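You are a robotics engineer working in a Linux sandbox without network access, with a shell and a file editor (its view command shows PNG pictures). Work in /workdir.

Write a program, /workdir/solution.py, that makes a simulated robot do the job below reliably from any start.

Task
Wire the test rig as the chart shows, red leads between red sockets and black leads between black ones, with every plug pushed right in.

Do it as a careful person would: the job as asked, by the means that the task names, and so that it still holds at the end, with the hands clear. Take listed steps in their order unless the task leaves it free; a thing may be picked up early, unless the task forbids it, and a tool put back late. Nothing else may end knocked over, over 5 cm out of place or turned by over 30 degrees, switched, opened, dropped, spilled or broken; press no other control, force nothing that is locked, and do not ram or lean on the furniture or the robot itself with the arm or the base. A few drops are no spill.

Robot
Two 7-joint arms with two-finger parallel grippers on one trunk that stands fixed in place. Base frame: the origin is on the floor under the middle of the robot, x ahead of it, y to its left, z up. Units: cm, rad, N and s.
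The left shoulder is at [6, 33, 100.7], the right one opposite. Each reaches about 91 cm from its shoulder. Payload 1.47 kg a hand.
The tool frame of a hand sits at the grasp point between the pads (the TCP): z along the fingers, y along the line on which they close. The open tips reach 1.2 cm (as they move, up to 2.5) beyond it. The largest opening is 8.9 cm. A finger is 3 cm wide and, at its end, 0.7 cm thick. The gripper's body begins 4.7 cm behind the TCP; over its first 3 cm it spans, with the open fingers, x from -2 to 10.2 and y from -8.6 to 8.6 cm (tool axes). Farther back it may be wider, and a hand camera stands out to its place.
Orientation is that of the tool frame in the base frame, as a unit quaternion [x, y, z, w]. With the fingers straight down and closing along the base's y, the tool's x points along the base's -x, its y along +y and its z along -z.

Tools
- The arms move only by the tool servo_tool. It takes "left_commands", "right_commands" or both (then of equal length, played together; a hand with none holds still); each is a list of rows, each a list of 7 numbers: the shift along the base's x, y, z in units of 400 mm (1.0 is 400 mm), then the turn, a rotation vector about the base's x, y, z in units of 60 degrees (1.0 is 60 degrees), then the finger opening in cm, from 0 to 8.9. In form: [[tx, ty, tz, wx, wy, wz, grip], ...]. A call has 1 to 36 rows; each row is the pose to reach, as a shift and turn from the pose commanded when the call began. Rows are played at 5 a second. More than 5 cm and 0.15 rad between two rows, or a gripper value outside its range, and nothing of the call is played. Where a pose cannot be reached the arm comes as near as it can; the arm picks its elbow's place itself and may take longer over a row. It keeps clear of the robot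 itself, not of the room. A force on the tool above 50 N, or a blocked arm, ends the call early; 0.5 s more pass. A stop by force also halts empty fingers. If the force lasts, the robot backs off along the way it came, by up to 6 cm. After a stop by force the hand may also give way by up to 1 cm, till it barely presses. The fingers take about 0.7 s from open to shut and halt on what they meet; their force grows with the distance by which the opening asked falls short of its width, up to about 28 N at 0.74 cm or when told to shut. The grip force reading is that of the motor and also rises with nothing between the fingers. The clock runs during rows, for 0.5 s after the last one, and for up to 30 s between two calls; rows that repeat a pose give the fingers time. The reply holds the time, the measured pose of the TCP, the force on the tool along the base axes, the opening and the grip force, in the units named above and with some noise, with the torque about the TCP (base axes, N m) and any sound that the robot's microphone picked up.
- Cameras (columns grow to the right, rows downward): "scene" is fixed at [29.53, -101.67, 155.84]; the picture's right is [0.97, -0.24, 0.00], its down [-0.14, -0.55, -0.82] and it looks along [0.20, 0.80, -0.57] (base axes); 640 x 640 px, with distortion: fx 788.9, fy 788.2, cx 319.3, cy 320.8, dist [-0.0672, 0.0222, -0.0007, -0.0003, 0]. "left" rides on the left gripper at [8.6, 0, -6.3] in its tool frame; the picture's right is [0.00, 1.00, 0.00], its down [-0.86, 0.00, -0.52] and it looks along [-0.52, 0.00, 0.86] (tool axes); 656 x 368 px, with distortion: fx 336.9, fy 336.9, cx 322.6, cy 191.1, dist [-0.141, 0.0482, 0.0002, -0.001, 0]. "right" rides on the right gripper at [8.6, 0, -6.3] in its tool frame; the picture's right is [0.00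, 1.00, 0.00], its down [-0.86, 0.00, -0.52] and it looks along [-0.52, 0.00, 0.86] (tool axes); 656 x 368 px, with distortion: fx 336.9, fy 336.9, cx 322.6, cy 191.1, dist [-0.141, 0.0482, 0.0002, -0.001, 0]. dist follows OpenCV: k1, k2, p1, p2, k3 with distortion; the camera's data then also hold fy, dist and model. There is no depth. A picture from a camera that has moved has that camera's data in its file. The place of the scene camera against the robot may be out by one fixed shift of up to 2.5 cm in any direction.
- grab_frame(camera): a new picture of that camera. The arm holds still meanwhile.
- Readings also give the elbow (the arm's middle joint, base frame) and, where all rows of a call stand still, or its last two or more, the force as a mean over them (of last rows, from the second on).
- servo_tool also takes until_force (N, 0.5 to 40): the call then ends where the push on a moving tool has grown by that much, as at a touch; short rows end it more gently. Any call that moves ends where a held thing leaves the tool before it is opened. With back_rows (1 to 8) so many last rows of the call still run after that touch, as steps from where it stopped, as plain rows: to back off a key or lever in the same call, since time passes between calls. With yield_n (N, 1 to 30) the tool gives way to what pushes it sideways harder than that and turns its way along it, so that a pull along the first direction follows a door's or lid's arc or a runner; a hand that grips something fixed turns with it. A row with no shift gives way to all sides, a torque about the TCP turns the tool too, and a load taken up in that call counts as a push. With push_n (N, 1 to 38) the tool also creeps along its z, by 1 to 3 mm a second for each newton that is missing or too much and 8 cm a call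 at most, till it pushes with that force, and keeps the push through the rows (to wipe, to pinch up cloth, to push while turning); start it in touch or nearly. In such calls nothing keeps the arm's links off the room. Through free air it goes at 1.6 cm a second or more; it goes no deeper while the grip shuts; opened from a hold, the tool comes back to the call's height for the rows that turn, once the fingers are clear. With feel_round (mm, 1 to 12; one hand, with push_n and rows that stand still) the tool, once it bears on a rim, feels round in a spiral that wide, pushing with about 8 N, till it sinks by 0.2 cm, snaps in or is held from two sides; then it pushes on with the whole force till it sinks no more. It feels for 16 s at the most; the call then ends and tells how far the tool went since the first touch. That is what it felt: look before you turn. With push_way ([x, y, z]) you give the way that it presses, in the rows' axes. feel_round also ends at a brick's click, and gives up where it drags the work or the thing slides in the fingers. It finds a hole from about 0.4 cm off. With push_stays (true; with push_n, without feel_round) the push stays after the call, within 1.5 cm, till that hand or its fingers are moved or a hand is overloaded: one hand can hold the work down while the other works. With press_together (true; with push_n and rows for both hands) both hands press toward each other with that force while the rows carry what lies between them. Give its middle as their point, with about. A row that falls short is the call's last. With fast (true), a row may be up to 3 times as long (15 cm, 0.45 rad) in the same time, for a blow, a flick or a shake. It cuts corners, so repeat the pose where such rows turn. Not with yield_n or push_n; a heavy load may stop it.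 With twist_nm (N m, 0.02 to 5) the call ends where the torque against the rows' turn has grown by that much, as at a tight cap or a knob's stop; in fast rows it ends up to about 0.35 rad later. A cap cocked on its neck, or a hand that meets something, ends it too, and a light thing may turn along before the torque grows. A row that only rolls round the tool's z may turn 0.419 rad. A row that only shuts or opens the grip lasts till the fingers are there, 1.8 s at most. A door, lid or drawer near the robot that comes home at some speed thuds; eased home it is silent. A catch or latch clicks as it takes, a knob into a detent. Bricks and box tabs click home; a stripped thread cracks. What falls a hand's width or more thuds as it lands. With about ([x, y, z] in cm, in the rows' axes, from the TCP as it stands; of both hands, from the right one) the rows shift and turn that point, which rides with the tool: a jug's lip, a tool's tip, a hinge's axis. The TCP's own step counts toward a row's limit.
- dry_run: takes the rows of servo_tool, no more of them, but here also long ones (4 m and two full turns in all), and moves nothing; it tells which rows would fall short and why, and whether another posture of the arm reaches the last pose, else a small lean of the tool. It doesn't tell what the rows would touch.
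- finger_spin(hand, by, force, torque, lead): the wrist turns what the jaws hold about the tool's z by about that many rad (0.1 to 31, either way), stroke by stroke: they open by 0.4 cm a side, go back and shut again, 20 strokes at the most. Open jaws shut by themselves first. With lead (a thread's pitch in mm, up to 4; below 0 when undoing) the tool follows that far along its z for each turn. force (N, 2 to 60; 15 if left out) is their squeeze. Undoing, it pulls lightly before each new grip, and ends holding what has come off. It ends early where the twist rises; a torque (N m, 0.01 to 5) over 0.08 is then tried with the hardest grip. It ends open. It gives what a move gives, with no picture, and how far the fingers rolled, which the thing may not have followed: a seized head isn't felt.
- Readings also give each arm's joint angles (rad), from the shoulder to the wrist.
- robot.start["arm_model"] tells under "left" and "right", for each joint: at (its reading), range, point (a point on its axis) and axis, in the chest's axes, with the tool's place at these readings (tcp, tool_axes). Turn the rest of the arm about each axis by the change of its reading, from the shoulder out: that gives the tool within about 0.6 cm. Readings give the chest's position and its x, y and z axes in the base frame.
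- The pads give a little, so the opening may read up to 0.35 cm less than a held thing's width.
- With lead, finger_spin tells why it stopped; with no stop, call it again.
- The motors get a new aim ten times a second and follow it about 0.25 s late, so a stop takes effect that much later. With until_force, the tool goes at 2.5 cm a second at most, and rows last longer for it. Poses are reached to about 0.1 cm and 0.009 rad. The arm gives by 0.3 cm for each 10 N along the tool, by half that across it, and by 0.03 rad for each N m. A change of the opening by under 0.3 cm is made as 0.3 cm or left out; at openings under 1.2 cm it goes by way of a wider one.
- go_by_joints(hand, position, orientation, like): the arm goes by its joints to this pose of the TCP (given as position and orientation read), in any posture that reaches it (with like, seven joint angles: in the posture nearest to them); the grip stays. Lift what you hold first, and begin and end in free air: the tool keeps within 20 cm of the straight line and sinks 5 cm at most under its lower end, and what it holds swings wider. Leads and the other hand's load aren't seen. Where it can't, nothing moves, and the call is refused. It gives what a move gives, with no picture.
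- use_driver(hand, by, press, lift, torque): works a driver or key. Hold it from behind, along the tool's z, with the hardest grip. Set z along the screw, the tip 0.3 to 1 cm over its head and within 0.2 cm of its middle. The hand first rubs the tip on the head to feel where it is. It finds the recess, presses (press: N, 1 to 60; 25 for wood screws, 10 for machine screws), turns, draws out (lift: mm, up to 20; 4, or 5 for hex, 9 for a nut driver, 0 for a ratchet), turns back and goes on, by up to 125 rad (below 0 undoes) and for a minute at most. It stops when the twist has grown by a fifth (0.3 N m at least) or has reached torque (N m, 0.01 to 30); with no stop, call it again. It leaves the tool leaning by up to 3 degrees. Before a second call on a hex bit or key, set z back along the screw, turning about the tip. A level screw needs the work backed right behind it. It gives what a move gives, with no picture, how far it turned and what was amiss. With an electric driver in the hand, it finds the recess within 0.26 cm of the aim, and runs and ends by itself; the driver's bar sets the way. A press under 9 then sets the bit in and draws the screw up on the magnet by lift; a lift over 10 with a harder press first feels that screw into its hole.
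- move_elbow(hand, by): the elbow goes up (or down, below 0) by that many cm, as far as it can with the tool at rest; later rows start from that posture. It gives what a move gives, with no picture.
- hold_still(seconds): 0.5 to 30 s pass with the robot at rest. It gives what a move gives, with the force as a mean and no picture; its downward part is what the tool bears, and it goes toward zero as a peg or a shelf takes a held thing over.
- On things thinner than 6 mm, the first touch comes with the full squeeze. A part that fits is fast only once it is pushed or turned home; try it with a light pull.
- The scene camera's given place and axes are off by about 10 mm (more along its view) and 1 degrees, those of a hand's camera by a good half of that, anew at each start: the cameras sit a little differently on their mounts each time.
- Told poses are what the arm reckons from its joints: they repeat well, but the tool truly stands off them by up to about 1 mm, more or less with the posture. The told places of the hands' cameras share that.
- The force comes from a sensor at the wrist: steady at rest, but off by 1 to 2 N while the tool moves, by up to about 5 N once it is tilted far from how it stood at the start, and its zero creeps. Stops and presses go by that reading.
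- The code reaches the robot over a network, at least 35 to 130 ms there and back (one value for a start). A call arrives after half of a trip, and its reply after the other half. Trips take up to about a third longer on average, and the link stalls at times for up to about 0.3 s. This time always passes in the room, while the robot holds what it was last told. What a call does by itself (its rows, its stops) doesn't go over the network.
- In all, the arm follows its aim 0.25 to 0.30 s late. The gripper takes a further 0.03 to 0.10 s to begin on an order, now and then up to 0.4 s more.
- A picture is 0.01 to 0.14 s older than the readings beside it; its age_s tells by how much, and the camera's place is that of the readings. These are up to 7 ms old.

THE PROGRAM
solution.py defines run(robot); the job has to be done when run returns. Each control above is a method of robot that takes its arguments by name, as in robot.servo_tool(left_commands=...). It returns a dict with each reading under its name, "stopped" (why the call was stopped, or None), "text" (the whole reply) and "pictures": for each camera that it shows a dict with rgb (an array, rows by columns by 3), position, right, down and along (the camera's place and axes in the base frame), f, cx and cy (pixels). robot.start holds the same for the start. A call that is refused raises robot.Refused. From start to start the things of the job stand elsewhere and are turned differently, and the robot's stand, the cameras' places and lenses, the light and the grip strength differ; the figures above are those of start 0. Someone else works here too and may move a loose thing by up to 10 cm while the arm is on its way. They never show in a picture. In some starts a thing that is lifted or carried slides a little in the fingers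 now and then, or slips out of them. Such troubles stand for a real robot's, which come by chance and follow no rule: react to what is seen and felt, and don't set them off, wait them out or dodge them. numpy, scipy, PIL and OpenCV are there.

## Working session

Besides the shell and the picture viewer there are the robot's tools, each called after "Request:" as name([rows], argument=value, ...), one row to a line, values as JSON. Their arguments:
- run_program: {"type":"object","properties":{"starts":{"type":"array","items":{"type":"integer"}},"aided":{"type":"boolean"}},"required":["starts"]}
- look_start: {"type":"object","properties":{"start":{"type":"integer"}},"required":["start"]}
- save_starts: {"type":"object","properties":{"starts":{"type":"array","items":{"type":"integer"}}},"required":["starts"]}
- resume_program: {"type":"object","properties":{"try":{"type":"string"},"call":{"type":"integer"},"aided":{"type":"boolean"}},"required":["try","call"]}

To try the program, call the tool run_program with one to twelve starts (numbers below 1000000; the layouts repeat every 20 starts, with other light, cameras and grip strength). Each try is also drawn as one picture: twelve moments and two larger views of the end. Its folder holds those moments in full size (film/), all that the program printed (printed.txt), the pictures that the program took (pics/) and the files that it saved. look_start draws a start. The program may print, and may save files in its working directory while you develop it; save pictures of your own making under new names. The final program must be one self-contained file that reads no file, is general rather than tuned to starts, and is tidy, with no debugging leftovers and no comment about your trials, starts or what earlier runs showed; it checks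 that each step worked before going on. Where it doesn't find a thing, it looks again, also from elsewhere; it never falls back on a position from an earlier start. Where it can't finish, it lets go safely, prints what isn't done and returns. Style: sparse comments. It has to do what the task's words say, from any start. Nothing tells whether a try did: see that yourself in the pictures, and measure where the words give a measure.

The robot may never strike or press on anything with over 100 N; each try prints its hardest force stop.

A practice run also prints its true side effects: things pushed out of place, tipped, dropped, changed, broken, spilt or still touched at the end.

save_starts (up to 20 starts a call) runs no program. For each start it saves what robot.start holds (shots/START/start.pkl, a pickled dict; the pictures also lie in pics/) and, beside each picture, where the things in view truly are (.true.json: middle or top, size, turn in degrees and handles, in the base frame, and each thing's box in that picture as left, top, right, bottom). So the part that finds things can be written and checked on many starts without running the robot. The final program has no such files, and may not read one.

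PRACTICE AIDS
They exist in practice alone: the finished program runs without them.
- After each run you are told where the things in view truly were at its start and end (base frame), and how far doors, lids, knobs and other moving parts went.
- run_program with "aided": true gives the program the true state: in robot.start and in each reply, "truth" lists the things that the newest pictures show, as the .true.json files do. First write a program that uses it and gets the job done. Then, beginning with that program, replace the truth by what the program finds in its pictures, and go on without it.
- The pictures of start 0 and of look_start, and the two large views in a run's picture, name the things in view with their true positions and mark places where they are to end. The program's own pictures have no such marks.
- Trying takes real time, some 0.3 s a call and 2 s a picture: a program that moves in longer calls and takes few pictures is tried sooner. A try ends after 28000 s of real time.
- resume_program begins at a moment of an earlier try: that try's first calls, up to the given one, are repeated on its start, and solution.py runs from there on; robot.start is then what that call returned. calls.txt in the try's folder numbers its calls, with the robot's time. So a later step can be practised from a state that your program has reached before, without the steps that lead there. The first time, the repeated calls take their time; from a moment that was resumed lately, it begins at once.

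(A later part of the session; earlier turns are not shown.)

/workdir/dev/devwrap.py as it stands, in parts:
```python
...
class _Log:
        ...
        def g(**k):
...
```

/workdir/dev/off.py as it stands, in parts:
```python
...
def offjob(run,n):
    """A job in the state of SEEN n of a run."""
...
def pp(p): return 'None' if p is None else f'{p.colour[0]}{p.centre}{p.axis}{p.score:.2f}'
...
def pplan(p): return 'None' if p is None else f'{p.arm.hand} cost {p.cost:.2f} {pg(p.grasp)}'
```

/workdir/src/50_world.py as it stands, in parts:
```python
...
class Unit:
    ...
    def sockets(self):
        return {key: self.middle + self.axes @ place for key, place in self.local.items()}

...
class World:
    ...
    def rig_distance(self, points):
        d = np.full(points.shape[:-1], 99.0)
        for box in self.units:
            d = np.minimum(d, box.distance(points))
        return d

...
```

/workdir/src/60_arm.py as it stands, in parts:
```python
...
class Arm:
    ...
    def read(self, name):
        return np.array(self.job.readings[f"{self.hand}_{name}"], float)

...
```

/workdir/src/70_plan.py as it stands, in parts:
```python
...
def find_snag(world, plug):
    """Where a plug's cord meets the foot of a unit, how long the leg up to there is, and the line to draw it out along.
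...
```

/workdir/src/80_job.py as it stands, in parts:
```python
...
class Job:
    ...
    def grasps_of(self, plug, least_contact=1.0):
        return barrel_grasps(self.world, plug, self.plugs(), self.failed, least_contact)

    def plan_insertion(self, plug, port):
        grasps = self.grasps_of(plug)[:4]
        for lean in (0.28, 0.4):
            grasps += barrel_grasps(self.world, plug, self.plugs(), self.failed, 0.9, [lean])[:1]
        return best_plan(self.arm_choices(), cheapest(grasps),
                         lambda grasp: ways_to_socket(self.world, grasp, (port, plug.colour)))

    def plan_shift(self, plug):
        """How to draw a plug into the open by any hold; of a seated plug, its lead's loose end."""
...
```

```bash
cd /workdir; cat src/60_arm.py; cat dev/probe_only.py; cat dev/tr.sh; cat dev/off.py | head -80
```

```text
# ---------------------------------------------------------------- moving

class Trouble(Exception):
    """A step that did not work; the job takes another look and tries again."""


class Missing(Trouble):
    """Something was not found; the next look is taken from elsewhere."""


class Arm:
    def __init__(self, job, hand):
        self.job, self.hand, self.world = job, hand, job.world
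        start = job.robot.start
        self.kin = Kinematics(start["arm_model"][hand], np.array(start["chest position"], float))
        self.mount = np.zeros(6)
        self.grip = float(np.clip(self.read("gripper_width"), 0, WIDE))
        self.other, self.parked, self.mishaps, self.bad_postures = None, self.q, 0, []
        self.force_at_stop = np.zeros(3)

    def read(self, name):
        return np.array(self.job.readings[f"{self.hand}_{name}"], float)

    @property
    def q(self):
        return self.read("joint angles")

    @property
    def pose(self):
        return self.read("position"), Rotation.from_quat(self.read("orientation")).as_matrix()

    @property
    def force(self):
        return self.read("contact_force")

    @property
    def width(self):
        return float(self.read("gripper_width"))

    def look(self):
        picture = self.job.call("grab_frame", camera=self.hand)["pictures"][self.hand]
        return View(picture, self.mount, self.hand, self.width)

    def clearance(self, Q, planning=False):
        """For each posture, the room left round the links, round the hand, and to standing cords.

        In planning, the other arm is taken to be parked and the fingers to be nearly shut.
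        """
        balls = self.kin.balls(Q.reshape(-1, 7), RELEASE if planning else self.grip)
        over_bench = self.world.bench_distance(balls) + np.where(np.arange(len(BALL_RADII)) < LINKS, -1.5, 0.4)
        room = np.min([self.world.upright_distance(balls), self.world.rig_distance(balls), over_bench], 0)
        for arm, girth in ((self, 6.5), (self.other, 12.5 if self.hand == "right" else 7.5)):
            post = segment_distance(balls[:, 8:], arm.kin.shoulder - 30 * UP, arm.kin.shoulder + 3 * UP)
            room[:, 8:] = np.minimum(room[:, 8:], post - girth)
        theirs = cKDTree(self.other.kin.balls(self.other.parked if planning else self.other.q, WIDE)[0, :LINKS + 5])
        room = np.minimum(room, theirs.query(balls, distance_upper_bound=30)[0] - 7.5) - BALL_RADII
        bulky = slice(9, LINKS + len(BODY_BALLS) + 4)
        cords = self.world.cord_distance(balls[:, bulky]) - BALL_RADII[bulky]
        return [part.min(1).reshape(Q.shape[:-1]) for part in (room[:, :LINKS], room[:, LINKS:], cords)]

    def comfort(self, Q):
        """A cost that grows near joint limits and obstacles."""
        return 6 * np.maximum(0.55 - self.kin.margin(Q), 0) + 0.35 * np.maximum(5 - self.clearance(Q)[0], 0)

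    def postures(self, p, R, planning=False):
        """Clear postures that reach the pose."""
        Q, ok = self.kin.solve(np.r_[self.q[None], self.kin.seeds(p)], p, R)
        for bad in self.bad_postures:
            ok &= np.abs(Q - bad).max(1) > 0.4
        Q = Q[ok & (self.kin.margin(Q) > 0.15)]
        if not len(Q):
            return Q
        links, hand, _ = self.clearance(Q, planning)
        elbow = self.kin.forward(Q)[2][:, 3]
        Q = Q[(links > 1.2) & (hand > 0.3) & (elbow[:, 2] > self.kin.shoulder[2] + 3)]
        return Q[[i for i in range(len(Q)) if not (np.abs(Q[:i] - Q[i]).max(1) < 0.25).any()]]

    def rows(self, poses):
        p0, R0 = self.pose
        rows, last = [], np.zeros(3)
        for p, R in poses:
            w = turn_between(R0, R)
            last = min((w, w - 2 * np.pi * unit(w)), key=lambda option: norm(option - last))
            rows.append([*map(float, np.r_[(p - p0) / 40, last / (np.pi / 3)]), self.grip])
        return {f"{self.hand}_commands": rows}

    def can_follow(self, waypoints):
        """Ask the controller whether it would reach all of a path."""
        for size in np.arange(1, 6, 0.5):
            poses = interpolate([self.pose] + waypoints, 5 * size, 0.2 * size)
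            if len(poses) <= 36:
                break
        try:
            return "fall short" not in self.job.robot.dry_run(**self.rows(poses))["text"]
        except self.job.robot.Refused:
            return True

    def foresee(self, poses):
        """The postures from the present one on that a tool path leads through, and whether it can be followed."""
        path, ok = self.kin.follow(self.q[None], [p for p, _ in poses], [R for _, R in poses])
        return np.r_[self.q[None], path[:, 0]], ok[0]

    def play(self, poses, grip=None, **options):
        """Go through the poses; the reason is returned if the move was stopped."""
        if grip is not None:
            self.grip = float(grip)
        for first in range(0, len(poses), 36):
            some = poses[first:first + 36]
            links = self.clearance(self.foresee(some)[0])[0]
            if links.min() < min(0.2, links[0] - 0.1):
                dev("guard", links)
                return "there is no room for the arm"
            try:
                reply = self.job.call("servo_tool", **self.rows(some), **options)
            except self.job.robot.Refused as refusal:
                return str(refusal)
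            if reply["stopped"]:
                return reply["stopped"]
            if norm(some[-1][0] - self.pose[0]) > 1.5:
                return "the arm fell short"
        return None

    def move(self, p, R=None, grip=None, step=3.0, **options):
        goal = (np.array(p, float), self.pose[1] if R is None else R)
        return self.play(interpolate([self.pose, goal], step), grip, **options)

    def feel_through(self, waypoints, force=5.0):
        """Go through waypoints; at a touch, stop and ease back. Legs are short, since tilt shifts the force's zero."""
        for p, R in interpolate([self.pose] + list(waypoints), 40.0, 0.7):
            before = self.pose
            stopped = self.move(p, R, step=1.5, until_force=force)
            if stopped:
                self.force_at_stop = self.force
                self.play(interpolate([self.pose, before], 0.5, 0.04)[:4], until_force=force)
                return stopped
        return None

    def get_clear(self):
        """Raise the hand from among the plugs and cords, trying other ways out where it meets something."""
        for attempt in range(8):
            p, R = self.pose
            rise = self.world.bench + 17 - self.kin.balls(self.q, self.grip)[0, LINKS:, 2].min()
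            if rise < 1.5:
                return
            asides = [0 * UP, -3 * R[:, 2], -4 * AHEAD, 3 * R[:, 1], -3 * R[:, 1], -8 * AHEAD, 2 * R[:, 2]]
            routes = [[(p + aside, R), (p + aside + rise * UP, R)] for aside in asides]
            safe = [route for route in routes if self.end_of(interpolate([self.pose] + route)) is not None] or routes
            self.feel_through(safe[attempt % len(safe)])

    def set_grip(self, grip):
        if grip != self.grip:
            self.play([self.pose], grip)

    def end_of(self, poses, hand_room=0.3):
        """The posture in which the tool path would end; None if it can't be followed safely."""
        path, ok = self.foresee(poses)
        links, hand, cords = self.clearance(path)
        margin = self.kin.margin(path)
        if (ok and margin.min() > min(0.12, margin[0] - 0.02) and links.min() > min(1.0, links[0] - 0.2)
                and hand.min() > min(hand_room, hand[0] - 0.2) and cords.min() > min(0.5, cords[[0, -1]].min() - 1)):
            return path[-1]
        return None

    def joint_route(self, goal):
        """Joint waypoints to a posture that keep the hand well over the bench; None if none is found."""
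        def rooms(Q):
            height = self.kin.balls(Q, self.grip)[:, LINKS:, 2] - self.world.bench
            return np.array([part.min() for part in self.clearance(Q)] + [height.min()])

        def clear(a, b):
            return (rooms(np.linspace(a, b, int(np.abs(b - a).max() / 0.08) + 2)) > need).all()

        ends = np.array([self.q, goal])
        need = np.minimum([1.5, 3.0, 1.5, 20.0], rooms(ends) - [0.3, 0.3, 0.5, 1.0])
        if clear(*ends):
            return ends
        random = np.random.default_rng(0)
        for spread in np.linspace(0.1, 0.8, 250):
            via = np.clip(ends.mean(0) + spread * random.normal(size=7), self.kin.low + 0.3, self.kin.high - 0.3)
            if (rooms(via[None]) > need).all() and clear(ends[0], via) and clear(via, ends[1]):
                return np.array([ends[0], via, ends[1]])
        return None

    def hop(self, q):
        p, R = (x[0] for x in self.kin.forward(q)[:2])
        try:
            return not self.job.call("go_by_joints", hand=self.hand, position=p.tolist(), like=q.tolist(),
                                     orientation=Rotation.from_matrix(R).as_quat().tolist())["stopped"]
        except self.job.robot.Refused:
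            return False

    def take_posture(self, goal):
        """Go to a posture in short hops, and plan anew where the controller takes another one on the way."""
        for _ in range(3):
            route = self.joint_route(goal)
            if route is None:
                break
            hops = []
            for a, b in zip(route[:-1], route[1:]):
                count = int(np.max(np.abs(b - a) / [0.55, 0.45, 0.55, 0.45, 0.9, 0.7, 1.8])) + 1
                hops += list(np.linspace(a, b, count + 1)[1:])
            for q in hops:
                before = self.q
                if not self.hop(q) or np.abs(self.q - q)[:4].max() > 0.7:
                    self.hop(before)
                    return False
                if q is hops[-1]:
                    return True
                if np.abs(self.q - q).max() > 0.3:
                    break
        return False

    def go(self, poses):
        """Bring the empty hand to the handiest of some poses in free air; False if it reaches none."""
        lines = []
        for rank, (p, R) in enumerate(poses):
            angle = norm(turn_between(self.pose[1], R))
            if angle < 2.0:
                line = interpolate([self.pose, (p, R)], 4.0, 0.13)
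                end = self.end_of(line, 2.5)
                if end is not None:
                    lines.append((self.comfort(end[None])[0] + 0.4 * angle + 0.12 * rank, line))
        lines.sort(key=lambda option: option[0])
        if lines and lines[0][0] < 1.8:
            return self.play(lines[0][1]) is None
        found = [(rank, q) for rank, (p, R) in enumerate(poses) for q in self.postures(p, R)]
        if found:
            ranks, Q = map(np.array, zip(*found))
            cost = (self.comfort(Q) + 0.4 * norm(Q - self.q) + 0.12 * ranks
                    + 0.5 * np.abs(Q[:, 4]) + 0.3 * np.abs(Q[:, 2]))
            start = self.q
            if any(self.take_posture(q) for q in Q[np.argsort(cost)[:3]]):
                return True
            if np.abs(self.q - start).max() > 0.02:
                return False
        return bool(lines) and self.play(lines[0][1]) is None

    def look_from(self, eye, target, yaws=(0, 0.4, -0.4, 0.8, -0.8, 1.3, -1.3)):
        """A picture of `target` from `eye`, its top toward one of the yaws; None if out of reach."""
        eye = np.array(eye, float)
        along = unit(np.asarray(target, float) - eye)
        rotations = [frame(along, np.cross(along, heading(yaw))) @ CAMERA_AXES.T for yaw in yaws]
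        return self.look() if self.go([(eye - R @ CAMERA_PLACE, R) for R in rotations]) else None

    def park(self):
        """Hold the hand high over the shoulder, out of the other arm's way."""
        p = self.kin.shoulder + [38, -1 if self.hand == "left" else -8, 36]
        poses = [(p, turn(roll * ahead) @ frame(ahead, UP)) for ahead in [unit([1, 0, -0.6])] for roll in (0, 0.8, -0.8)]
        if norm(self.pose[0] - p) > 2 and self.go(poses):
            self.parked = self.q
_init = Job.__init__
def _only(self, robot):
    _init(self, robot)
    for task in self.setbacks:
        if task != (("OUT", "IN"), "black"): self.setbacks[task] = 99
    self.task = (("OUT", "IN"), "black")
    self.setbacks[self.task] = 5
Job.__init__ = _only
_beg = Job.beginnings
def _begin(self, leads):
    k = int(self.robot.start['pictures']['scene']['f'] * 10) % 3
    for c in _beg(self, leads):
        if c[1] == CHART[0] and leads.colour == 'black': yield c
Job.beginnings = _begin
_verdict = lambda robot: ' | '.join(l.strip()[:70] for l in open('log.txt') if l.startswith(('GUARD', 'TRACK', 'PUSHED', 'OUT-', 'The ', 'SHIFT'))) + ' '.join(l.split()[2] for l in open('log.txt') if l.startswith('DRAWN'))
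#!/bin/sh
# compact list of plans and troubles
awk '/^  #[0-9]/{n=$1; if ($0 ~ /leant/) printf " LEANT%s", n} /^PLAN/{printf "\n%s %s %s %s:", n, $2, substr($3,1,1), ($0 ~ /left cost/ ? "L":"R")} /^SHIFT/{printf "\n%s shift %s %s %s:", n, substr($2,1,1), ($0 ~ /left cost/ ? "L":"R"), ($0 ~ / cord /?"cord":($0 ~ / ends /?"ends":"barrel"))} /^PUSHED/{printf " %s%s", $2, ($3=="True"?"!":"")} /^PULLED/{printf " pull%s", $2} /^STROKE/{printf "~"} /^(OUT-|LOW-|HIGH-)/{sub(/^[^:]*: /,""); printf " [%s %s]", n, substr($0,1,52)} /^(The |Not done)/{printf " [%s]", $0} /^SEEN/{printf " s%s", $2} END{print ""}' runs/$1/log.txt
import glob,pickle,time,json,sys,os
for f in sorted(glob.glob('/workdir/src/*.py')): exec(compile(open(f).read(),f,'exec'))
def dev(*a): pass
np.set_printoptions(precision=2,suppress=True,linewidth=200)
def load(path):
    d=json.load(open(path.replace('.png','.json')))
    d['rgb']=cv2.imread(path)[:,:,::-1].copy()
    return d
def loadrun(run):
    st=pickle.load(open(f'{run}/state.pkl','rb'))
    w=World(); w.wall=max(st.get('wall',0),st['sockets']['OUT','red'][1]+17)
    w.set_rig(st['sockets'],[mkview(f,st) for f in looks(run,1)] if os.path.exists(f'{run}/seen01.pkl') else [])
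    return st,w
def mkview(f,st,opening=8.9):
    h='left' if 'left' in os.path.basename(f) else 'right'
    v=View(load(f),st['mounts'][h],h,opening); v.name=os.path.basename(f); return v
def draw(v,plugs=(),paths=(),w=None):
    im=v.rgb.copy()
    P=lambda x:np.clip(v.project(np.array(x))[0],-2000,2000).round().astype(np.int32)
    for k,p in enumerate(paths):
        if p is not None and len(p):
            uv=P(p); uv=uv[uv[:,0]>-900]
            if len(uv): cv2.polylines(im,[uv],False,[(0,255,255),(0,255,0),(255,0,255),(255,255,0),(80,120,255),(255,160,0)][k%6],1)
    for p in plugs:
        a=P([p.centre-p.axis*1.35,p.centre+p.axis*1.35,p.tip])
        if (a>-900).all():
            cv2.line(im,tuple(a[0]),tuple(a[1]),(0,255,0),1); cv2.circle(im,tuple(a[2]),3,(0,0,255),1)
            cv2.putText(im,'%.2f'%p.score,tuple(a[2]+4),0,0.35,(255,255,255))
    if w:
        for m,ax,lo,hi in [(b.middle,b.axes,b.low,b.high) for b in w.units]:
            for z in (0,lo[2]):
                uv=P(m+np.array([[lo[0],lo[1],z],[hi[0],lo[1],z],[hi[0],hi[1],z],[lo[0],hi[1],z]])@ax.T)
                for q in uv: cv2.circle(im,tuple(q),2,(0,255,255),-1)
    cv2.putText(im,getattr(v,'name',''),(3,12),0,0.4,(255,255,0))
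    return im
def save(ims,out,cols=2):
    ims=list(ims)
    while len(ims)%cols: ims.append(ims[0]*0)
    cv2.imwrite(out,np.vstack([np.hstack(ims[i:i+cols]) for i in range(0,len(ims),cols)])[:,:,::-1])
def looks(run,n):
    """Picture files that fed SEEN n."""
    L=open(f'{run}/log.txt').read().splitlines()
    i=[k for k,l in enumerate(L) if l.startswith(f'SEEN {n} ')][0]
    c=int(L[i].split()[3])
    return [f'{run}/pics/'+l.split()[-1] for l in L[:i] if ' look ' in l][-min(c,8):]
class _Fake:
    class Refused(Exception): pass
    def __init__(s,S): s.start=pickle.load(open(f'/workdir/shots/{S%20}/start.pkl','rb'))
def setq(job,h,q):
    a=job.arms[h]; p,R=(x[0] for x in a.kin.forward(q)[:2])
    job.readings.update({f'{h}_joint angles':q,f'{h}_position':p,f'{h}_orientation':Rotation.from_matrix(R).as_quat()})
def offjob(run,n):
    """A job in the state of SEEN n of a run."""
    S=int(run.split('start')[-1]); job=Job(_Fake(S)); st,w=loadrun(run)
    job.world.__dict__.update(w.__dict__); w=job.world
    d=pickle.load(open(f'{run}/seen{n:02d}.pkl','rb'))
    if 'sockets' in d:
        w.wall=st['wall']
        for b in w.units:
            pl=np.array([d['sockets'][k] for k in b.local]); side=pl[0]-pl[-1]; b.put(pl.mean(0),np.arctan2(-side[0],side[1])); w.sockets.update(b.sockets())
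    for h in HANDS: setq(job,h,d['q'][h]); job.arms[h].parked=d['parked'][h]; job.arms[h].mount[:]=st['mounts'][h]
    for c,L in d['leads'].items():
        by={}
        for e in L:
            p=Plug(c,e['centre'],e['axis'],e['score']); job.leads[c].loose.append(p); by[e.get('id')]=p
            if e['port']: job.leads[c].seat(p,e['port'])
            p.cord=e['cord']
        for e in L:
            if 'id' in e: by[e['id']].mate=by.get(e['mate']); by[e['id']].surety=3
    w.arches=np.concatenate([np.zeros((0,3))]+[p.cord for p in job.plugs() if p.port and p.cord is not None])
    return job,st
def pp(p): return 'None' if p is None else f'{p.colour[0]}{p.centre}{p.axis}{p.score:.2f}'
def pg(g): return f'{g.kind} {g.cost:.2f} retreat {g.retreat} axis {g.axis} centre {g.centre} open {g.opening} trail {g.trail:.0f}'
def pplan(p): return 'None' if p is None else f'{p.arm.hand} cost {p.cost:.2f} {pg(p.grasp)}'
```

```bash
cd /workdir; for s in 16 36 56 76; do echo == $s; sh dev/tr.sh 034_start$s | cut -c1-170 | head -30; done
```

```text
== 16
 s1
#22 IN b L: [#50 a plug could not be carried to its socket (stopped i] s2
#62 IN b R: 1.73! s3
#98 shift b L cord: s4
#130 shift b L cord: [#141 the fingers closed to 0.0 cm, which is not the width] s5
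#157 shift b L cord: [#166 the fingers closed to 0.0 cm, which is not the width] s6 [#179 no way was found to take a plug] s7
#187 shift b L ends: s8
#225 OUT b L: [#245 a plug could not be carried to its socket (stopped i] s9
#257 OUT b L: [#283 a plug could not be carried to its socket (stopped i] s10
#297 shift b L barrel: s11
#336 shift b L barrel: s12 [#382 no way was found to take a plug] s13
#390 shift b L barrel: s14 [#435 no way was found to take a plug] s15 [#443 no way was found to take a plug] s16
#451 shift b L cord: [#460 the fingers closed to 0.0 cm, which is not the width] s17 s18 s19 [Not done: the red lead from HIGH to TWEETER.] [Not done: the black lead from
== 36
 s1
#22 IN b L: [#67 a plug could not be carried to its socket (stopped i] s2
#80 IN b R: [#106 a plug could not be carried to its socket (stopped i] s3
#117 IN b L: [#140 a plug could not be carried to its socket (stopped i] s4
#151 IN b R: [#176 a plug could not be carried to its socket (stopped i] s5
#187 IN b L: [#213 a plug could not be carried to its socket (stopped i] s6
#225 IN b L: 1.13~~~~ 1.43! s7
#289 shift b L ends: s8
#317 OUT b L: 1.57! s9 s10 s11 [Not done: the red lead from HIGH to TWEETER.] [Not done: the black lead from HIGH to TWEETER.] [Not done: the red lead from LOW to WOOFER.
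== 56
 s1
#21 IN b L: [#60 a plug could not be carried to its socket (stopped i] s2
#71 shift b L ends: s3
#103 IN b R: 1.88~~~~ [#158 a plug slipped out of the fingers] s4
#169 IN b L: 1.55! s5
#203 shift b L ends: s6
#235 OUT b L: 1.57! s7 s8 s9 [Not done: the red lead from HIGH to TWEETER.] [Not done: the black lead from HIGH to TWEETER.] [Not done: the red lead from LOW to WOOFER.] 
== 76
 s1
#22 IN b L: [#48 a plug could not be carried to its socket (stopped i] s2
#59 shift b L cord: [#68 the fingers closed to 0.0 cm, which is not the width] s3 [#81 no way was found to take a plug] s4 [#89 no way was found to take a plug] s5 [#97 n
#154 IN b R: 1.74! s13
#191 shift b L cord: [#200 the fingers closed to 1.2 cm, which is not the width] s14 s15 s16 [Not done: the red lead from HIGH to TWEETER.] [Not done: the black lead from
```

```bash
cd /workdir; cat dev/pick.py; cat /tmp/z.py; grep -E "^(SNAG|DRAWN|PLAN|SHIFT|TRACK|OPTION|SEEN|OUT-)" runs/034_start16/log.txt | cut -c1-200 | head -50
```

```text
import sys,cv2,numpy as np
# pick.py out run n:k n:k ... : k-th tile of seenN
out,run=sys.argv[1:3]; ims=[]
for a in sys.argv[3:]:
    n,k=map(int,a.split(':')); im=cv2.imread(f'runs/{run}/seen{n:02d}.jpg'); t=im[368*(k//2):368*(k//2+1),656*(k%2):656*(k%2+1)].copy()
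    cv2.putText(t,a,(3,14),0,0.5,(0,255,255)); ims.append(t)
if len(ims)%2: ims.append(ims[0]*0)
cv2.imwrite(out,np.vstack([np.hstack(ims[i:i+2]) for i in range(0,len(ims),2)]))
exec(open('/workdir/dev/off.py').read())
run='runs/'+sys.argv[1]; st=pickle.load(open(f'{run}/state.pkl','rb')); pt=np.array(eval(sys.argv[2]),float); ims=[]
for a in sys.argv[3:]:
    f=looks(run,int(a.split(':')[0]))[int(a.split(':')[1])] if ':' in a else glob.glob(f'{run}/pics/{a}_*.png')[0]
    v=mkview(f,st); u,w=v.project(pt)[0]
    M=np.array([[3.,0,165-3*u],[0,3.,140-3*w]])
    im=cv2.warpAffine(np.clip(255*(v.rgb/255.)**0.7,0,255).astype(np.uint8),M,(330,280),flags=cv2.INTER_CUBIC); cv2.putText(im,a,(3,12),0,0.45,(255,255,0)); ims.append(im)
save(ims,'v/a.png',4)
SEEN 1 views 10 bench 74.11
PLAN IN b[48.91 46.67 74.65][-0.37  0.93  0.01]0.87 left cost 3.60 grasp 0.66 barrel retreat [ 0.   -0.01  1.  ] axis [-0.98 -0.    0.18] centre [-0.5  -0.    2.43] open 3.0
SNAG Snag(spot=array([60.05, 28.73, 74.24]), leg=np.float64(21.6), vanishes=True, foot=array([56.35, 29.48, 74.18]), way=array([-0.23, -0.29,  0.93])) [ 0.2  4.  -0.9]
OUT-IN, black: a plug could not be carried to its socket (stopped in row 8 (left hand): the force on the tool changed by as much as was asked; the commanded pose now lies on the row's line, as far alo
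TRACK OUT 0.93 0.58 [-0.45  0.3   0.  ] -0.036 MOVED
SEEN 2 views 4 bench 74.11
PLAN IN b[42.06 14.87 74.59][-0.75  0.66 -0.01]0.87 right cost 2.64 grasp 0.66 barrel retreat [-0.01  0.    1.  ] axis [-0.98  0.    0.18] centre [-0.5  -0.    2.43] open 3.0
SEEN 3 views 4 bench 74.11
SHIFT b[54.98 47.89 74.73][-0.21  0.98  0.05]0.83 left cost 2.07 grasp 1.96 cord retreat [-0.53  0.57  0.63] axis [-1.  0.  0.] centre [-0.5   0.    1.52] open 3.0
SEEN 4 views 4 bench 74.11
SHIFT b[54.44 47.72 74.69][-0.31  0.95 -0.01]0.92 left cost 5.18 grasp 4.27 cord retreat [-0.69 -0.7   0.19] axis [-1. -0.  0.] centre [-0.5  -0.    1.52] open 3.0
OUT-IN, black: the fingers closed to 0.0 cm, which is not the width of the cord
SEEN 5 views 4 bench 74.11
SHIFT b[54.43 47.68 74.66][-0.31  0.95 -0.  ]0.91 left cost 5.51 grasp 4.51 cord retreat [-0.93 -0.01  0.37] axis [1. 0. 0.] centre [-0.5  -0.    1.52] open 3.0
OUT-IN, black: the fingers closed to 0.0 cm, which is not the width of the cord
SEEN 6 views 4 bench 74.11
OUT-IN, black: no way was found to take a plug
SEEN 7 views 4 bench 74.11
SHIFT b[54.45 47.74 74.67][-0.32  0.95  0.03]0.92 left cost 3.48 grasp 3.20 ends retreat [-0.43 -0.17  0.89] axis [-0.  1.  0.] centre [-0.    0.    2.82] open 4.2
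TRACK OUT 0.94 0.19 [-1.2  0.9  0. ] -0.084 MOVED
SEEN 8 views 4 bench 74.11
PLAN OUT b[50.9  45.95 74.87][-0.23  0.96 -0.17]0.77 left cost 8.26 grasp 5.63 barrel retreat [-0.14  0.14  0.98] axis [-0.92 -0.    0.39] centre [-0.44 -0.    2.47] open 1.9
SNAG Snag(spot=array([54.24, 35.92, 74.41]), leg=np.float64(20.0), vanishes=True, foot=array([54.27, 31.36, 74.18]), way=array([-0.26, -0.27,  0.93])) [ 1.5 -3.2 -2.8]
OUT-IN, black: a plug could not be carried to its socket (stopped in row 2 (left hand): the force on the tool changed by as much as was asked; the commanded pose now lies on the row's line, as far alo
TRACK OUT 0.92 0.26 [ 0.75 -0.75  0.  ] 0.072 MOVED
SEEN 9 views 4 bench 74.11
PLAN OUT b[52.64 41.11 75.38][-0.89  0.06 -0.46]0.78 left cost 4.55 grasp 1.51 barrel retreat [-0.45  0.03  0.89] axis [-0.92 -0.    0.39] centre [-0.44 -0.    2.47] open 3.0
SNAG Snag(spot=array([56.37, 29.32, 75.22]), leg=np.float64(18.400000000000002), vanishes=np.False_, foot=array([55.31, 30.26, 74.18]), way=array([-0.24, -0.28,  0.93])) [-0.2 -0.5 -1.1]
OUT-IN, black: a plug could not be carried to its socket (stopped in row 4 (left hand): the force on the tool changed by as much as was asked; the commanded pose now lies on the row's line, as far alo
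TRACK OUT 0.87 0.60 [-0.45  0.15  0.  ] -0.024 MOVED
SEEN 10 views 4 bench 74.11
SHIFT b[51.59 41.28 74.64][-0.97 -0.23 -0.02]0.88 left cost 2.14 grasp 1.10 barrel retreat [-0.02 -0.    1.  ] axis [-1.   -0.    0.09] centre [-0.52 -0.    2.25] open 3.0
TRACK OUT 0.92 0.28 [-0.45  0.45  0.  ] -0.048 MOVED
SEEN 11 views 4 bench 74.11
SHIFT b[52.01 42.18 74.64][-0.94 -0.33 -0.01]0.89 left cost 7.19 grasp 5.84 barrel retreat [-0.04  0.09  0.99] axis [-1.   -0.    0.02] centre [-0.51 -0.    2.23] open 1.9
TRACK OUT 0.90 0.18 [-0.6   0.45  0.  ] -0.042 MOVED
SEEN 12 views 4 bench 74.11
OUT-IN, black: no way was found to take a plug
SEEN 13 views 4 bench 74.11
SHIFT b[51.96 43.31 74.64][-0.93 -0.36 -0.02]0.82 left cost 8.22 grasp 6.38 barrel retreat [-0.06  0.09  0.99] axis [-1.   -0.    0.02] centre [-0.51  0.    2.23] open 1.9
TRACK OUT 0.92 0.16 [-0.75  0.45  0.  ] -0.054 MOVED
SEEN 14 views 4 bench 74.11
OUT-IN, black: no way was found to take a plug
SEEN 15 views 4 bench 74.11
OUT-IN, black: no way was found to take a plug
SEEN 16 views 4 bench 74.11
SHIFT b[51.22 45.98 74.98][-0.96  0.06  0.28]0.88 left cost 3.74 grasp 2.65 cord retreat [ 0.31 -0.93  0.17] axis [ 1. -0.  0.] centre [-0.5  -0.    1.52] open 3.0
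OUT-IN, black: the fingers closed to 0.0 cm, which is not the width of the cord
SEEN 17 views 4 bench 74.11
SEEN 18 views 4 bench 74.11
```

```bash
cd /workdir; export OMP_NUM_THREADS=1 OPENBLAS_NUM_THREADS=1; python /tmp/z.py 034_start16 '[54,42,74]' 1:0 2>&1 | tail -3; ls runs/034_start16 | head -30; ls v | tail -5
```

```text
calls.txt
film
film.png
log.txt
pics
printed.txt
seen01.jpg
seen01.pkl
seen02.jpg
seen02.pkl
seen03.jpg
seen03.pkl
seen04.jpg
seen04.pkl
seen05.jpg
seen05.pkl
seen06.jpg
seen06.pkl
seen07.jpg
seen07.pkl
seen08.jpg
seen08.pkl
seen09.jpg
seen09.pkl
seen10.jpg
seen10.pkl
seen11.jpg
seen11.pkl
seen12.jpg
seen12.pkl
scene1.png
scene2.png
scene3.png
scene4.png
z.png
```

```bash
cd /workdir; export OMP_NUM_THREADS=1 OPENBLAS_NUM_THREADS=1; python dev/pick.py v/b.png 034_start16 1:7 1:8 2:1 3:1; grep -n "" runs/034_start16/log.txt | sed -n 1,200p | grep -vE " look |go_by" | cut -c1-180 | sed -n 10,60p
```

```text
21:  #21 servo left n5  t30.0 real31 p[39.42, 12.19, 100.49] F[-0.7, 1.4, 1.4] w8.89 q[ 0.04 -0.67  0.75  2.6  -0.37  0.74  1.4 ]   
23:SURVEY (54.046066170360135,) 74.10885937101429 [ 0.13  0.58 -0.1   0.01 -0.   -0.  ] [-0.39  0.12 -0.31  0.01 -0.    0.  ]
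24:CROSSING [53.11 -0.98 74.36] [0.23 0.15 0.14 0.13 0.18 0.15 0.17 0.14 0.16]
25:CROSSING [48.54  5.18 74.25] [0.2  0.14 0.15 0.14 0.16 0.16 0.12]
26:SEEN 1 views 10 bench 74.11
27:      0  r[46.17 36.07 74.68][ 0.04  1.   -0.01]0.94 mate 1 7.5 cord 51 gap 10.4 
28:      1  r[50.36 35.9  74.71][ 0.04  1.   -0.02]0.93 mate 0 7.5 cord 51 gap 6.2 
29:      2  r[ 40.11 -18.91  74.7 ][ 0.52  0.85 -0.01]0.93 mate 3 1.6 cord 54 gap 16.4 
30:      3  r[ 43.7  -21.04  74.7 ][0.52 0.86 0.01]0.93 mate 2 1.6 cord 44 gap 12.8 
31:      4  r[52.52 17.38 74.77][-0.16  0.99  0.  ]0.91 mate 5 7.4 cord 51 gap 5.4 UNDER
32:      5  r[48.19 18.11 74.8 ][-0.07  1.   -0.02]0.91 mate 4 7.4 cord 51 gap 9.7 UNDER
33:      0  b[41.96  7.61 74.67][-0.56  0.83  0.03]0.92 mate 1 7.2 cord 51 gap 15.9 
34:      1  b[45.68  9.74 74.68][-0.51  0.86  0.02]0.88 mate 0 7.2 cord 51 gap 12.2 
35:      2  b[48.91 46.67 74.65][-0.37  0.93  0.01]0.87 mate 4 1.6 cord 28 gap 8.1 
36:      3  b[ 51.91 -12.52  74.6 ][-0.24  0.97  0.  ]0.86 mate 5 7.0 cord 51 gap 4.6 
37:      4  b[52.8  48.27 74.65][-0.38  0.92  0.02]0.86 mate 2 1.6 cord 12 gap 4.3 
38:      5  b[ 47.84 -13.6   74.62][-0.25  0.97  0.01]0.84 mate 3 7.0 cord 51 gap 8.7 
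39:   option 11.62 IN b[52.8  48.27 74.65][-0.38  0.92  0.02]0.86 None
40:   option 12.82 OUT b[52.8  48.27 74.65][-0.38  0.92  0.02]0.86 None
41:   option 21.54 IN b[48.91 46.67 74.65][-0.37  0.93  0.01]0.87 left cost 3.60 grasp 0.66 barrel retreat [ 0.   -0.01  1.  ]
42:   option 22.74 OUT b[48.91 46.67 74.65][-0.37  0.93  0.01]0.87 left cost 3.69 grasp 0.66 barrel retreat [ 0.   -0.01  1.  ]
43:PLAN IN b[48.91 46.67 74.65][-0.37  0.93  0.01]0.87 left cost 3.60 grasp 0.66 barrel retreat [ 0.   -0.01  1.  ] axis [-0.98 -0.    0.18] centre [-0.5  -0.    2.43] open 3.0
44:  #23 servo left n1  t61.2 real161 p[39.37, 12.13, 100.5] F[-0.4, 1.2, 1.7] w2.97 q[ 0.04 -0.67  0.75  2.6  -0.37  0.74  1.39]   
50:  #29 servo left n3 {'until_force': 4} t71.2 real172 p[49.29, 45.77, 80.44] F[0.4, -0.1, 0.4] w2.97 q[ 0.58  0.33 -0.81  2.28  0.07  0.67 -1.45]   
52:NEAR b[48.91 46.67 74.65][-0.37  0.93  0.01]0.87 -> b[48.84 46.52 75.07][-0.38  0.92  0.04]0.58
53:  #31 servo left n8 {'until_force': 3} t74.6 real176 p[49.17, 45.91, 76.74] F[0.1, -0.4, 0.9] w2.97 q[ 0.5   0.41 -0.71  2.29  0.17  0.57 -1.51]  stopped in row 8 (left hand): t
54:TOUCH True [-0.32  0.21  1.  ]
55:  #32 servo left n1  t75.4 real177 p[49.14, 45.78, 76.87] F[0.2, -0.3, 0.1] w2.97 q[ 0.5   0.41 -0.72  2.29  0.17  0.58 -1.5 ]   
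56:  #33 servo left n1  t76.6 real178 p[49.14, 45.77, 76.88] F[0.3, -0.4, 0.4] w1.23 q[ 0.5   0.41 -0.72  2.29  0.17  0.58 -1.5 ]   
57:WAY 2.25 0.8 6
58:  #34 dry ok
59:  #35 servo left n3 {'until_force': 5.0} t78.6 real182 p[49.13, 45.86, 79.86] F[0.1, -0.2, -0.3] w1.23 q[ 0.55  0.33 -0.78  2.29  0.09  0.65 -1.46]   
60:  #36 servo left n5 {'until_force': 5.0} t82.0 real191 p[49.19, 45.64, 86.77] F[1.5, -2.9, -1.8] w1.23 q[ 0.62  0.14 -0.85  2.24 -0.1   0.84 -1.34]   
61:  #37 servo left n6 {'until_force': 5.0} t84.5 real199 p[49.59, 40.93, 86.83] F[0.5, 0.0, -0.1] w1.23 q[ 0.73  0.2  -0.88  2.17  0.03  0.97 -0.85]   
62:  #38 servo left n6 {'until_force': 5.0} t87.1 real205 p[49.87, 35.99, 86.81] F[0.3, -0.3, -0.5] w1.23 q[ 0.78  0.24 -0.87  2.12  0.16  1.05 -0.36]   
63:  #39 servo left n5 {'until_force': 5.0} t89.6 real211 p[50.44, 31.25, 86.89] F[0.1, -0.3, -0.3] w1.23 q[ 0.84  0.25 -0.87  2.11  0.28  1.06  0.13]   
64:  #40 servo left n8 {'until_force': 5.0} t94.6 real222 p[51.29, 20.33, 86.83] F[-0.3, 0.6, 0.8] w1.23 q[ 1.26  0.1  -0.91  2.33 -0.32  0.63  1.05]   
65:  #41 servo left n8 {'until_force': 5.0} t99.7 real234 p[52.12, 10.5, 86.69] F[0.5, 3.6, -0.5] w1.23 q[ 1.59  0.4  -0.95  2.19 -0.66  0.68  1.78]  stopped in row 8 (left hand): 
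66:  #42 servo left n4 {'until_force': 5.0} t101.1 real239 p[52.02, 12.41, 86.88] F[-0.2, 1.0, 1.1] w1.23 q[ 1.53  0.3  -0.95  2.24 -0.64  0.65  1.66]   
67:SNAG Snag(spot=array([60.05, 28.73, 74.24]), leg=np.float64(21.6), vanishes=True, foot=array([56.35, 29.48, 74.18]), way=array([-0.23, -0.29,  0.93])) [ 0.2  4.  -0.9]
68:  #43 dry ok
69:LAY [44.12 14.99 77.88]
70:  #44 servo left n2 {'until_force': 6} t102.9 real243 p[52.02, 12.43, 89.03] F[0.2, 2.5, -0.3] w1.23 q[ 1.55  0.24 -0.97  2.22 -0.66  0.71  1.64]   
71:  #45 servo left n7 {'until_force': 6} t105.2 real250 p[48.1, 13.8, 89.06] F[2.6, 4.4, -3.1] w1.23 q[ 1.42  0.02 -0.91  2.3  -0.35  0.75  0.76]   
72:  #46 servo left n7 {'until_force': 6} t107.4 real258 p[44.13, 15.0, 89.14] F[2.1, 2.9, -3.1] w1.23 q[ 1.31  0.11 -0.88  2.16  0.08  1.1  -0.14]   
73:  #47 servo left n8 {'until_force': 6} t112.5 real270 p[44.02, 14.83, 78.0] F[0.3, -0.2, -0.2] w1.23 q[ 1.23  0.4  -0.78  2.24  0.36  0.83 -0.33]   
74:  #48 servo left n4 {'until_force': 3} t113.9 real276 p[43.99, 14.84, 77.0] F[0.2, -0.2, 0.3] w1.23 q[ 1.21  0.42 -0.76  2.24  0.38  0.81 -0.35]   
75:  #49 servo left n1  t114.9 real278 p[44.0, 14.81, 77.02] F[0.1, -0.1, 0.1] w2.99 q[ 1.21  0.42 -0.76  2.24  0.38  0.81 -0.35]   
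76:  #50 servo left n2 {'until_force': 5} t117.5 real280 p[44.48, 14.5, 81.94] F[0.4, -0.2, -0.2] w2.99 q[ 1.29  0.32 -0.85  2.2   0.27  0.93 -0.28]   
77:OUT-IN, black: a plug could not be carried to its socket (stopped in row 8 (left hand): the force on the tool changed by as much as was asked; the commanded pose now lies on the
78:  #51 servo left n1 {'until_force': 5.0} t118.4 real281 p[44.49, 14.51, 81.92] F[0.5, -0.1, -0.1] w2.99 q[ 1.28  0.32 -0.85  2.2   0.27  0.93 -0.28]   Traceback (most recent call last):
  File "/workdir/dev/pick.py", line 6, in <module>
    cv2.putText(t,a,(3,14),0,0.5,(0,255,255)); ims.append(t)
    ~~~~~~~~~~~^^^^^^^^^^^^^^^^^^^^^^^^^^^^^^
cv2.error: OpenCV(4.12.0) :-1: error: (-5:Bad argument) in function 'putText'
> Overload resolution failed:
>  - Layout of the output array img is incompatible with cv::Mat
>  - Expected Ptr<cv::UMat> for argument 'img'
```

View /workdir/v/b.png

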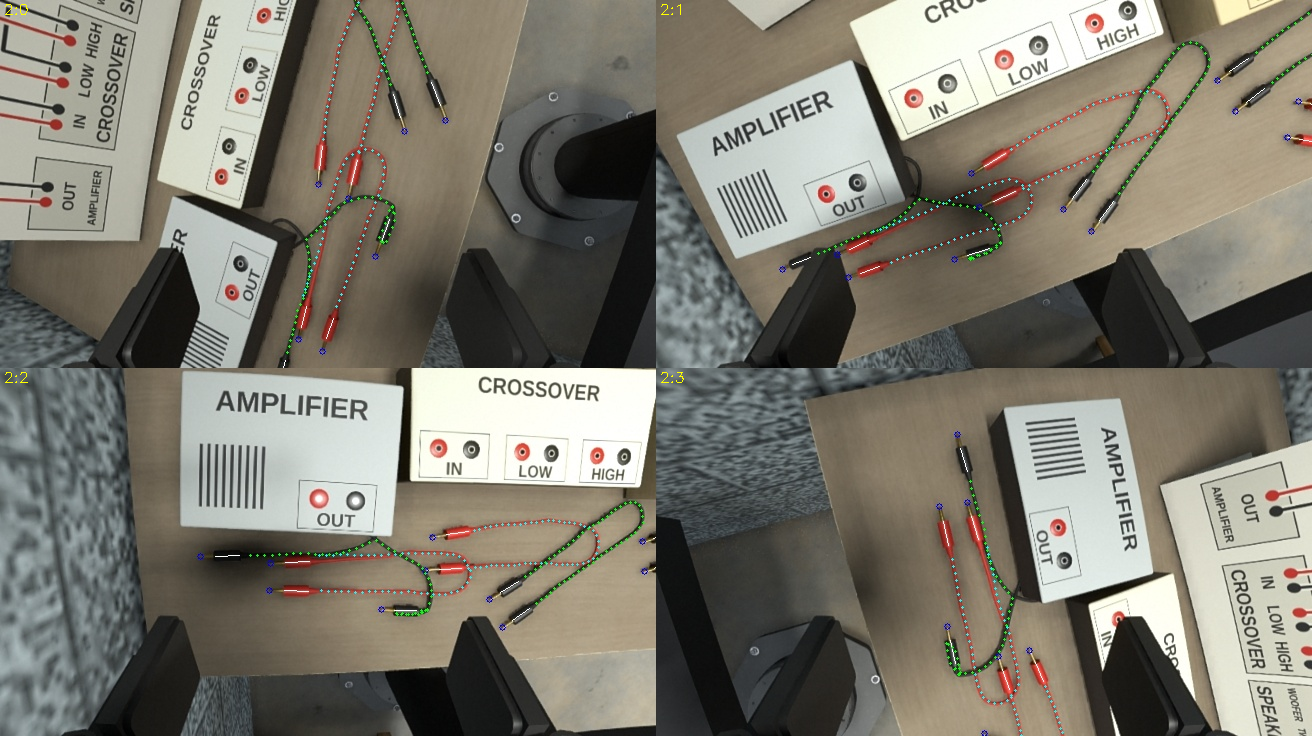

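```bash
cd /workdir; export OMP_NUM_THREADS=1 OPENBLAS_NUM_THREADS=1; python dev/pick.py v/b.png 034_start16 1:2 1:3 2:1 2:2; python /tmp/z.py 034_start16 '[55,40,74]' 1:4 1:5 1:6 1:7 2>&1 | tail -3
```

```text
(no output)
```

View /workdir/v/b.png

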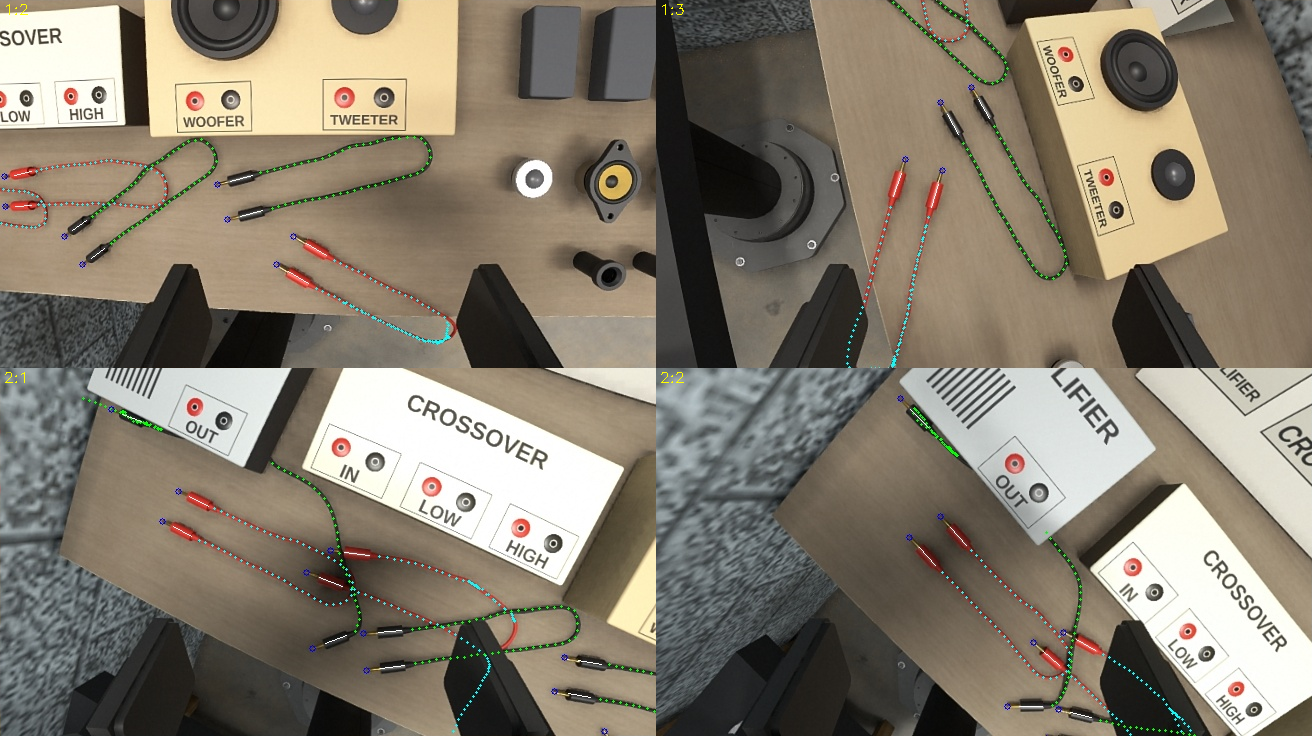

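```bash
cd /workdir; export OMP_NUM_THREADS=1 OPENBLAS_NUM_THREADS=1; cat > /tmp/t3.py <<'E'
exec(open('/workdir/dev/off.py').read())
for s in (16,36,56,76):
    job,st=offjob(f'runs/034_start{s}',1); w=job.world
    L=job.leads['black']; ps=sorted([p for p in L.loose if p.centre[1]>40],key=lambda p:p.centre[0])
    print(s,'wall',round(w.wall,1),w.sockets['OUT','black'],w.sockets['IN','black'],w.units[0].low,w.units[0].high,w.units[0].yaw)
    for p in ps:
        sn=find_snag(w,p); print('  ',pp(p),len(p.cord),sn and (sn.spot,round(sn.leg,1),bool(sn.vanishes)), round(float(w.rig_distance(p.centre)),2))
    outer,inner=ps
    print('   with outer', [round(g.cost,2) for g in job.grasps_of(inner)[:3]], pplan(job.plan_insertion(inner,'OUT'))[:90], '| shift', pplan(job.plan_shift(inner))[:60])
    L.loose.remove(outer); inner.mate=None
    print('   without', [round(g.cost,2) for g in job.grasps_of(inner)[:3]], pplan(job.plan_insertion(inner,'OUT'))[:120], '| shift', pplan(job.plan_shift(inner))[:60])
E
python /tmp/t3.py; cat src/20_kinematics.py | sed -n 1,40p
```

```text
16 wall 53.5 [59.9  33.15 80.48] [61.29 18.71 79.85] [-3.4 -5.5 -6.3] [10.6 14.3  0. ] -0.038800516298646795
   b[48.91 46.67 74.65][-0.37  0.93  0.01]0.87 28 (array([60.05, 28.73, 74.24]), np.float64(21.6), True) 8.1
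   b[52.8  48.27 74.65][-0.38  0.92  0.02]0.86 12 (array([56.47, 39.08, 75.05]), np.float64(8.0), True) 4.28
   with outer [] None | shift None
   without [] None | shift None
36 wall 53.5 [59.74 33.3  80.42] [61.18 18.85 79.87] [-3.4 -5.5 -6.3] [10.6 14.3  0. ] -0.03345664022877814
   b[48.65 46.73 74.65][-0.38  0.92  0.02]0.83 28 (array([59.76, 29.08, 74.5 ]), np.float64(21.6), True) 8.13
   b[52.53 48.34 74.66][-0.39  0.92  0.01]0.89 10 (array([56.33, 39.44, 74.25]), np.float64(7.2), True) 4.31
   with outer [] None | shift None
   without [] None | shift None
56 wall 53.3 [59.8  33.19 80.5 ] [61.21 18.74 79.9 ] [-3.4 -5.5 -6.3] [10.6 14.3  0. ] -0.03441863860865261
   b[48.75 46.64 74.73][-0.38  0.93  0.  ]0.88 27 (array([56.09, 28.83, 74.34]), np.float64(16.8), True) 8.1
   b[52.63 48.27 74.73][-0.37  0.93  0.  ]0.81 20 (array([56.36, 38.77, 75.56]), np.float64(8.0), False) 4.28
   with outer [] None | shift None
   without [] None | shift None
76 wall 53.5 [59.79 33.32 80.48] [61.23 18.92 79.84] [-3.4 -5.5 -6.3] [10.6 14.3  0. ] -0.034093337530453925
   b[48.77 46.77 74.65][-0.38  0.92  0.01]0.89 28 (array([59.98, 29.06, 74.24]), np.float64(21.6), True) 8.07
   b[52.65 48.37 74.67][-0.38  0.92 -0.  ]0.87 20 (array([56.45, 38.43, 75.55]), np.float64(8.8), False) 4.25
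   with outer [np.float64(2.64), np.float64(3.29)] left cost 7.32 barrel 3.29 retreat [-0.17 -0.07  0.98] axis [-1.   -0.    0.09] centre [-0 | shift left cost 3.29 barrel 2.64 retreat [-0.17 -0.07  0.98] axis 
   without [np.float64(2.64), np.float64(3.29)] left cost 7.32 barrel 3.29 retreat [-0.17 -0.07  0.98] axis [-1.   -0.    0.09] centre [-0.5   0.    2.48] open 1.9 trai | shift left cost 3.29 barrel 2.64 retreat [-0.17 -0.07  0.98] axis 
# ---------------------------------------------------------------- arm model

# Spheres (x, y, z, radius) that wrap the hand, in the tool frame; a finger's y counts from its pad.
BODY_BALLS = np.array(
    [[0, 0, -15, 4.2], [0, 1.6, -11, 3.4], [0, -1.6, -11, 3.4], [8.8, 0, -7.5, 2.0], [5.6, 0, -10.2, 0.9]]
    + [[0.3, y, -7, 2.5] for y in (-2.5, 0, 2.5)] + [[x, y, -5.5, 0.9] for x in (-1.3, 1.8) for y in (-4, 4)]
    + [[-4.2, y, z, 1.4] for y in (-0.6, 0.6) for z in (-8.7, -10.5)])
FINGER_BALLS = np.array(
    [[0, 4.1, -4.2, 0.9], [0, 3.5, -5.6, 0.9], [0, 0.7, -0.4, 0.7], [0, 0.7, 1.1, 0.7]]
    + [[x, y, z, 0.75] for x in (-0.6, 0.6) for y, z in ((3.0, -3.3), (2.0, -2.6), (1.05, -1.8))]
    + [[x, 0.35, z, 0.35] for x in (-1.15, 1.15) for z in (-0.7, 0.75, FINGER_TIP - 0.35)])
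ARM_RADII = np.array([6.5, 6.5, 5.5, 5.5, 5.5, 5.0, 5.0, 5.0, 4.8, 4.4, 4.4, 4.4, 4.4, 4.4])
LINKS = len(ARM_RADII)


def hand_balls(opening):
    finger = FINGER_BALLS + [0, opening / 2, 0, 0]
    return np.r_[BODY_BALLS, finger, finger * [1, -1, 1, 1]]


BALL_RADII = np.r_[ARM_RADII, hand_balls(0)[:, 3]]


class Kinematics:
    def __init__(self, model, chest):
        self.at = np.array(model["at"])
        self.low, self.high = np.array(model["range"]).T
        self.points = np.array(model["point"]) + chest
        self.axes = unit(model["axis"])
        self.tcp = np.array(model["tcp"]) + chest
        self.tool = frame(np.array(model["tool_axes"][2]), np.array(model["tool_axes"][0]))
        self.skew = np.array([np.cross(np.eye(3), a) for a in self.axes])
        self.shoulder = self.points[0]
        self.sense = np.sign(self.axes[0, 2])

    def forward(self, Q):
        Q = np.atleast_2d(Q) - self.at
        R, t = np.tile(np.eye(3), (len(Q), 1, 1)), np.zeros((len(Q), 3))
        points, axes = np.empty((len(Q), 7, 3)), np.empty((len(Q), 7, 3))
        for i, K in enumerate(self.skew):
```

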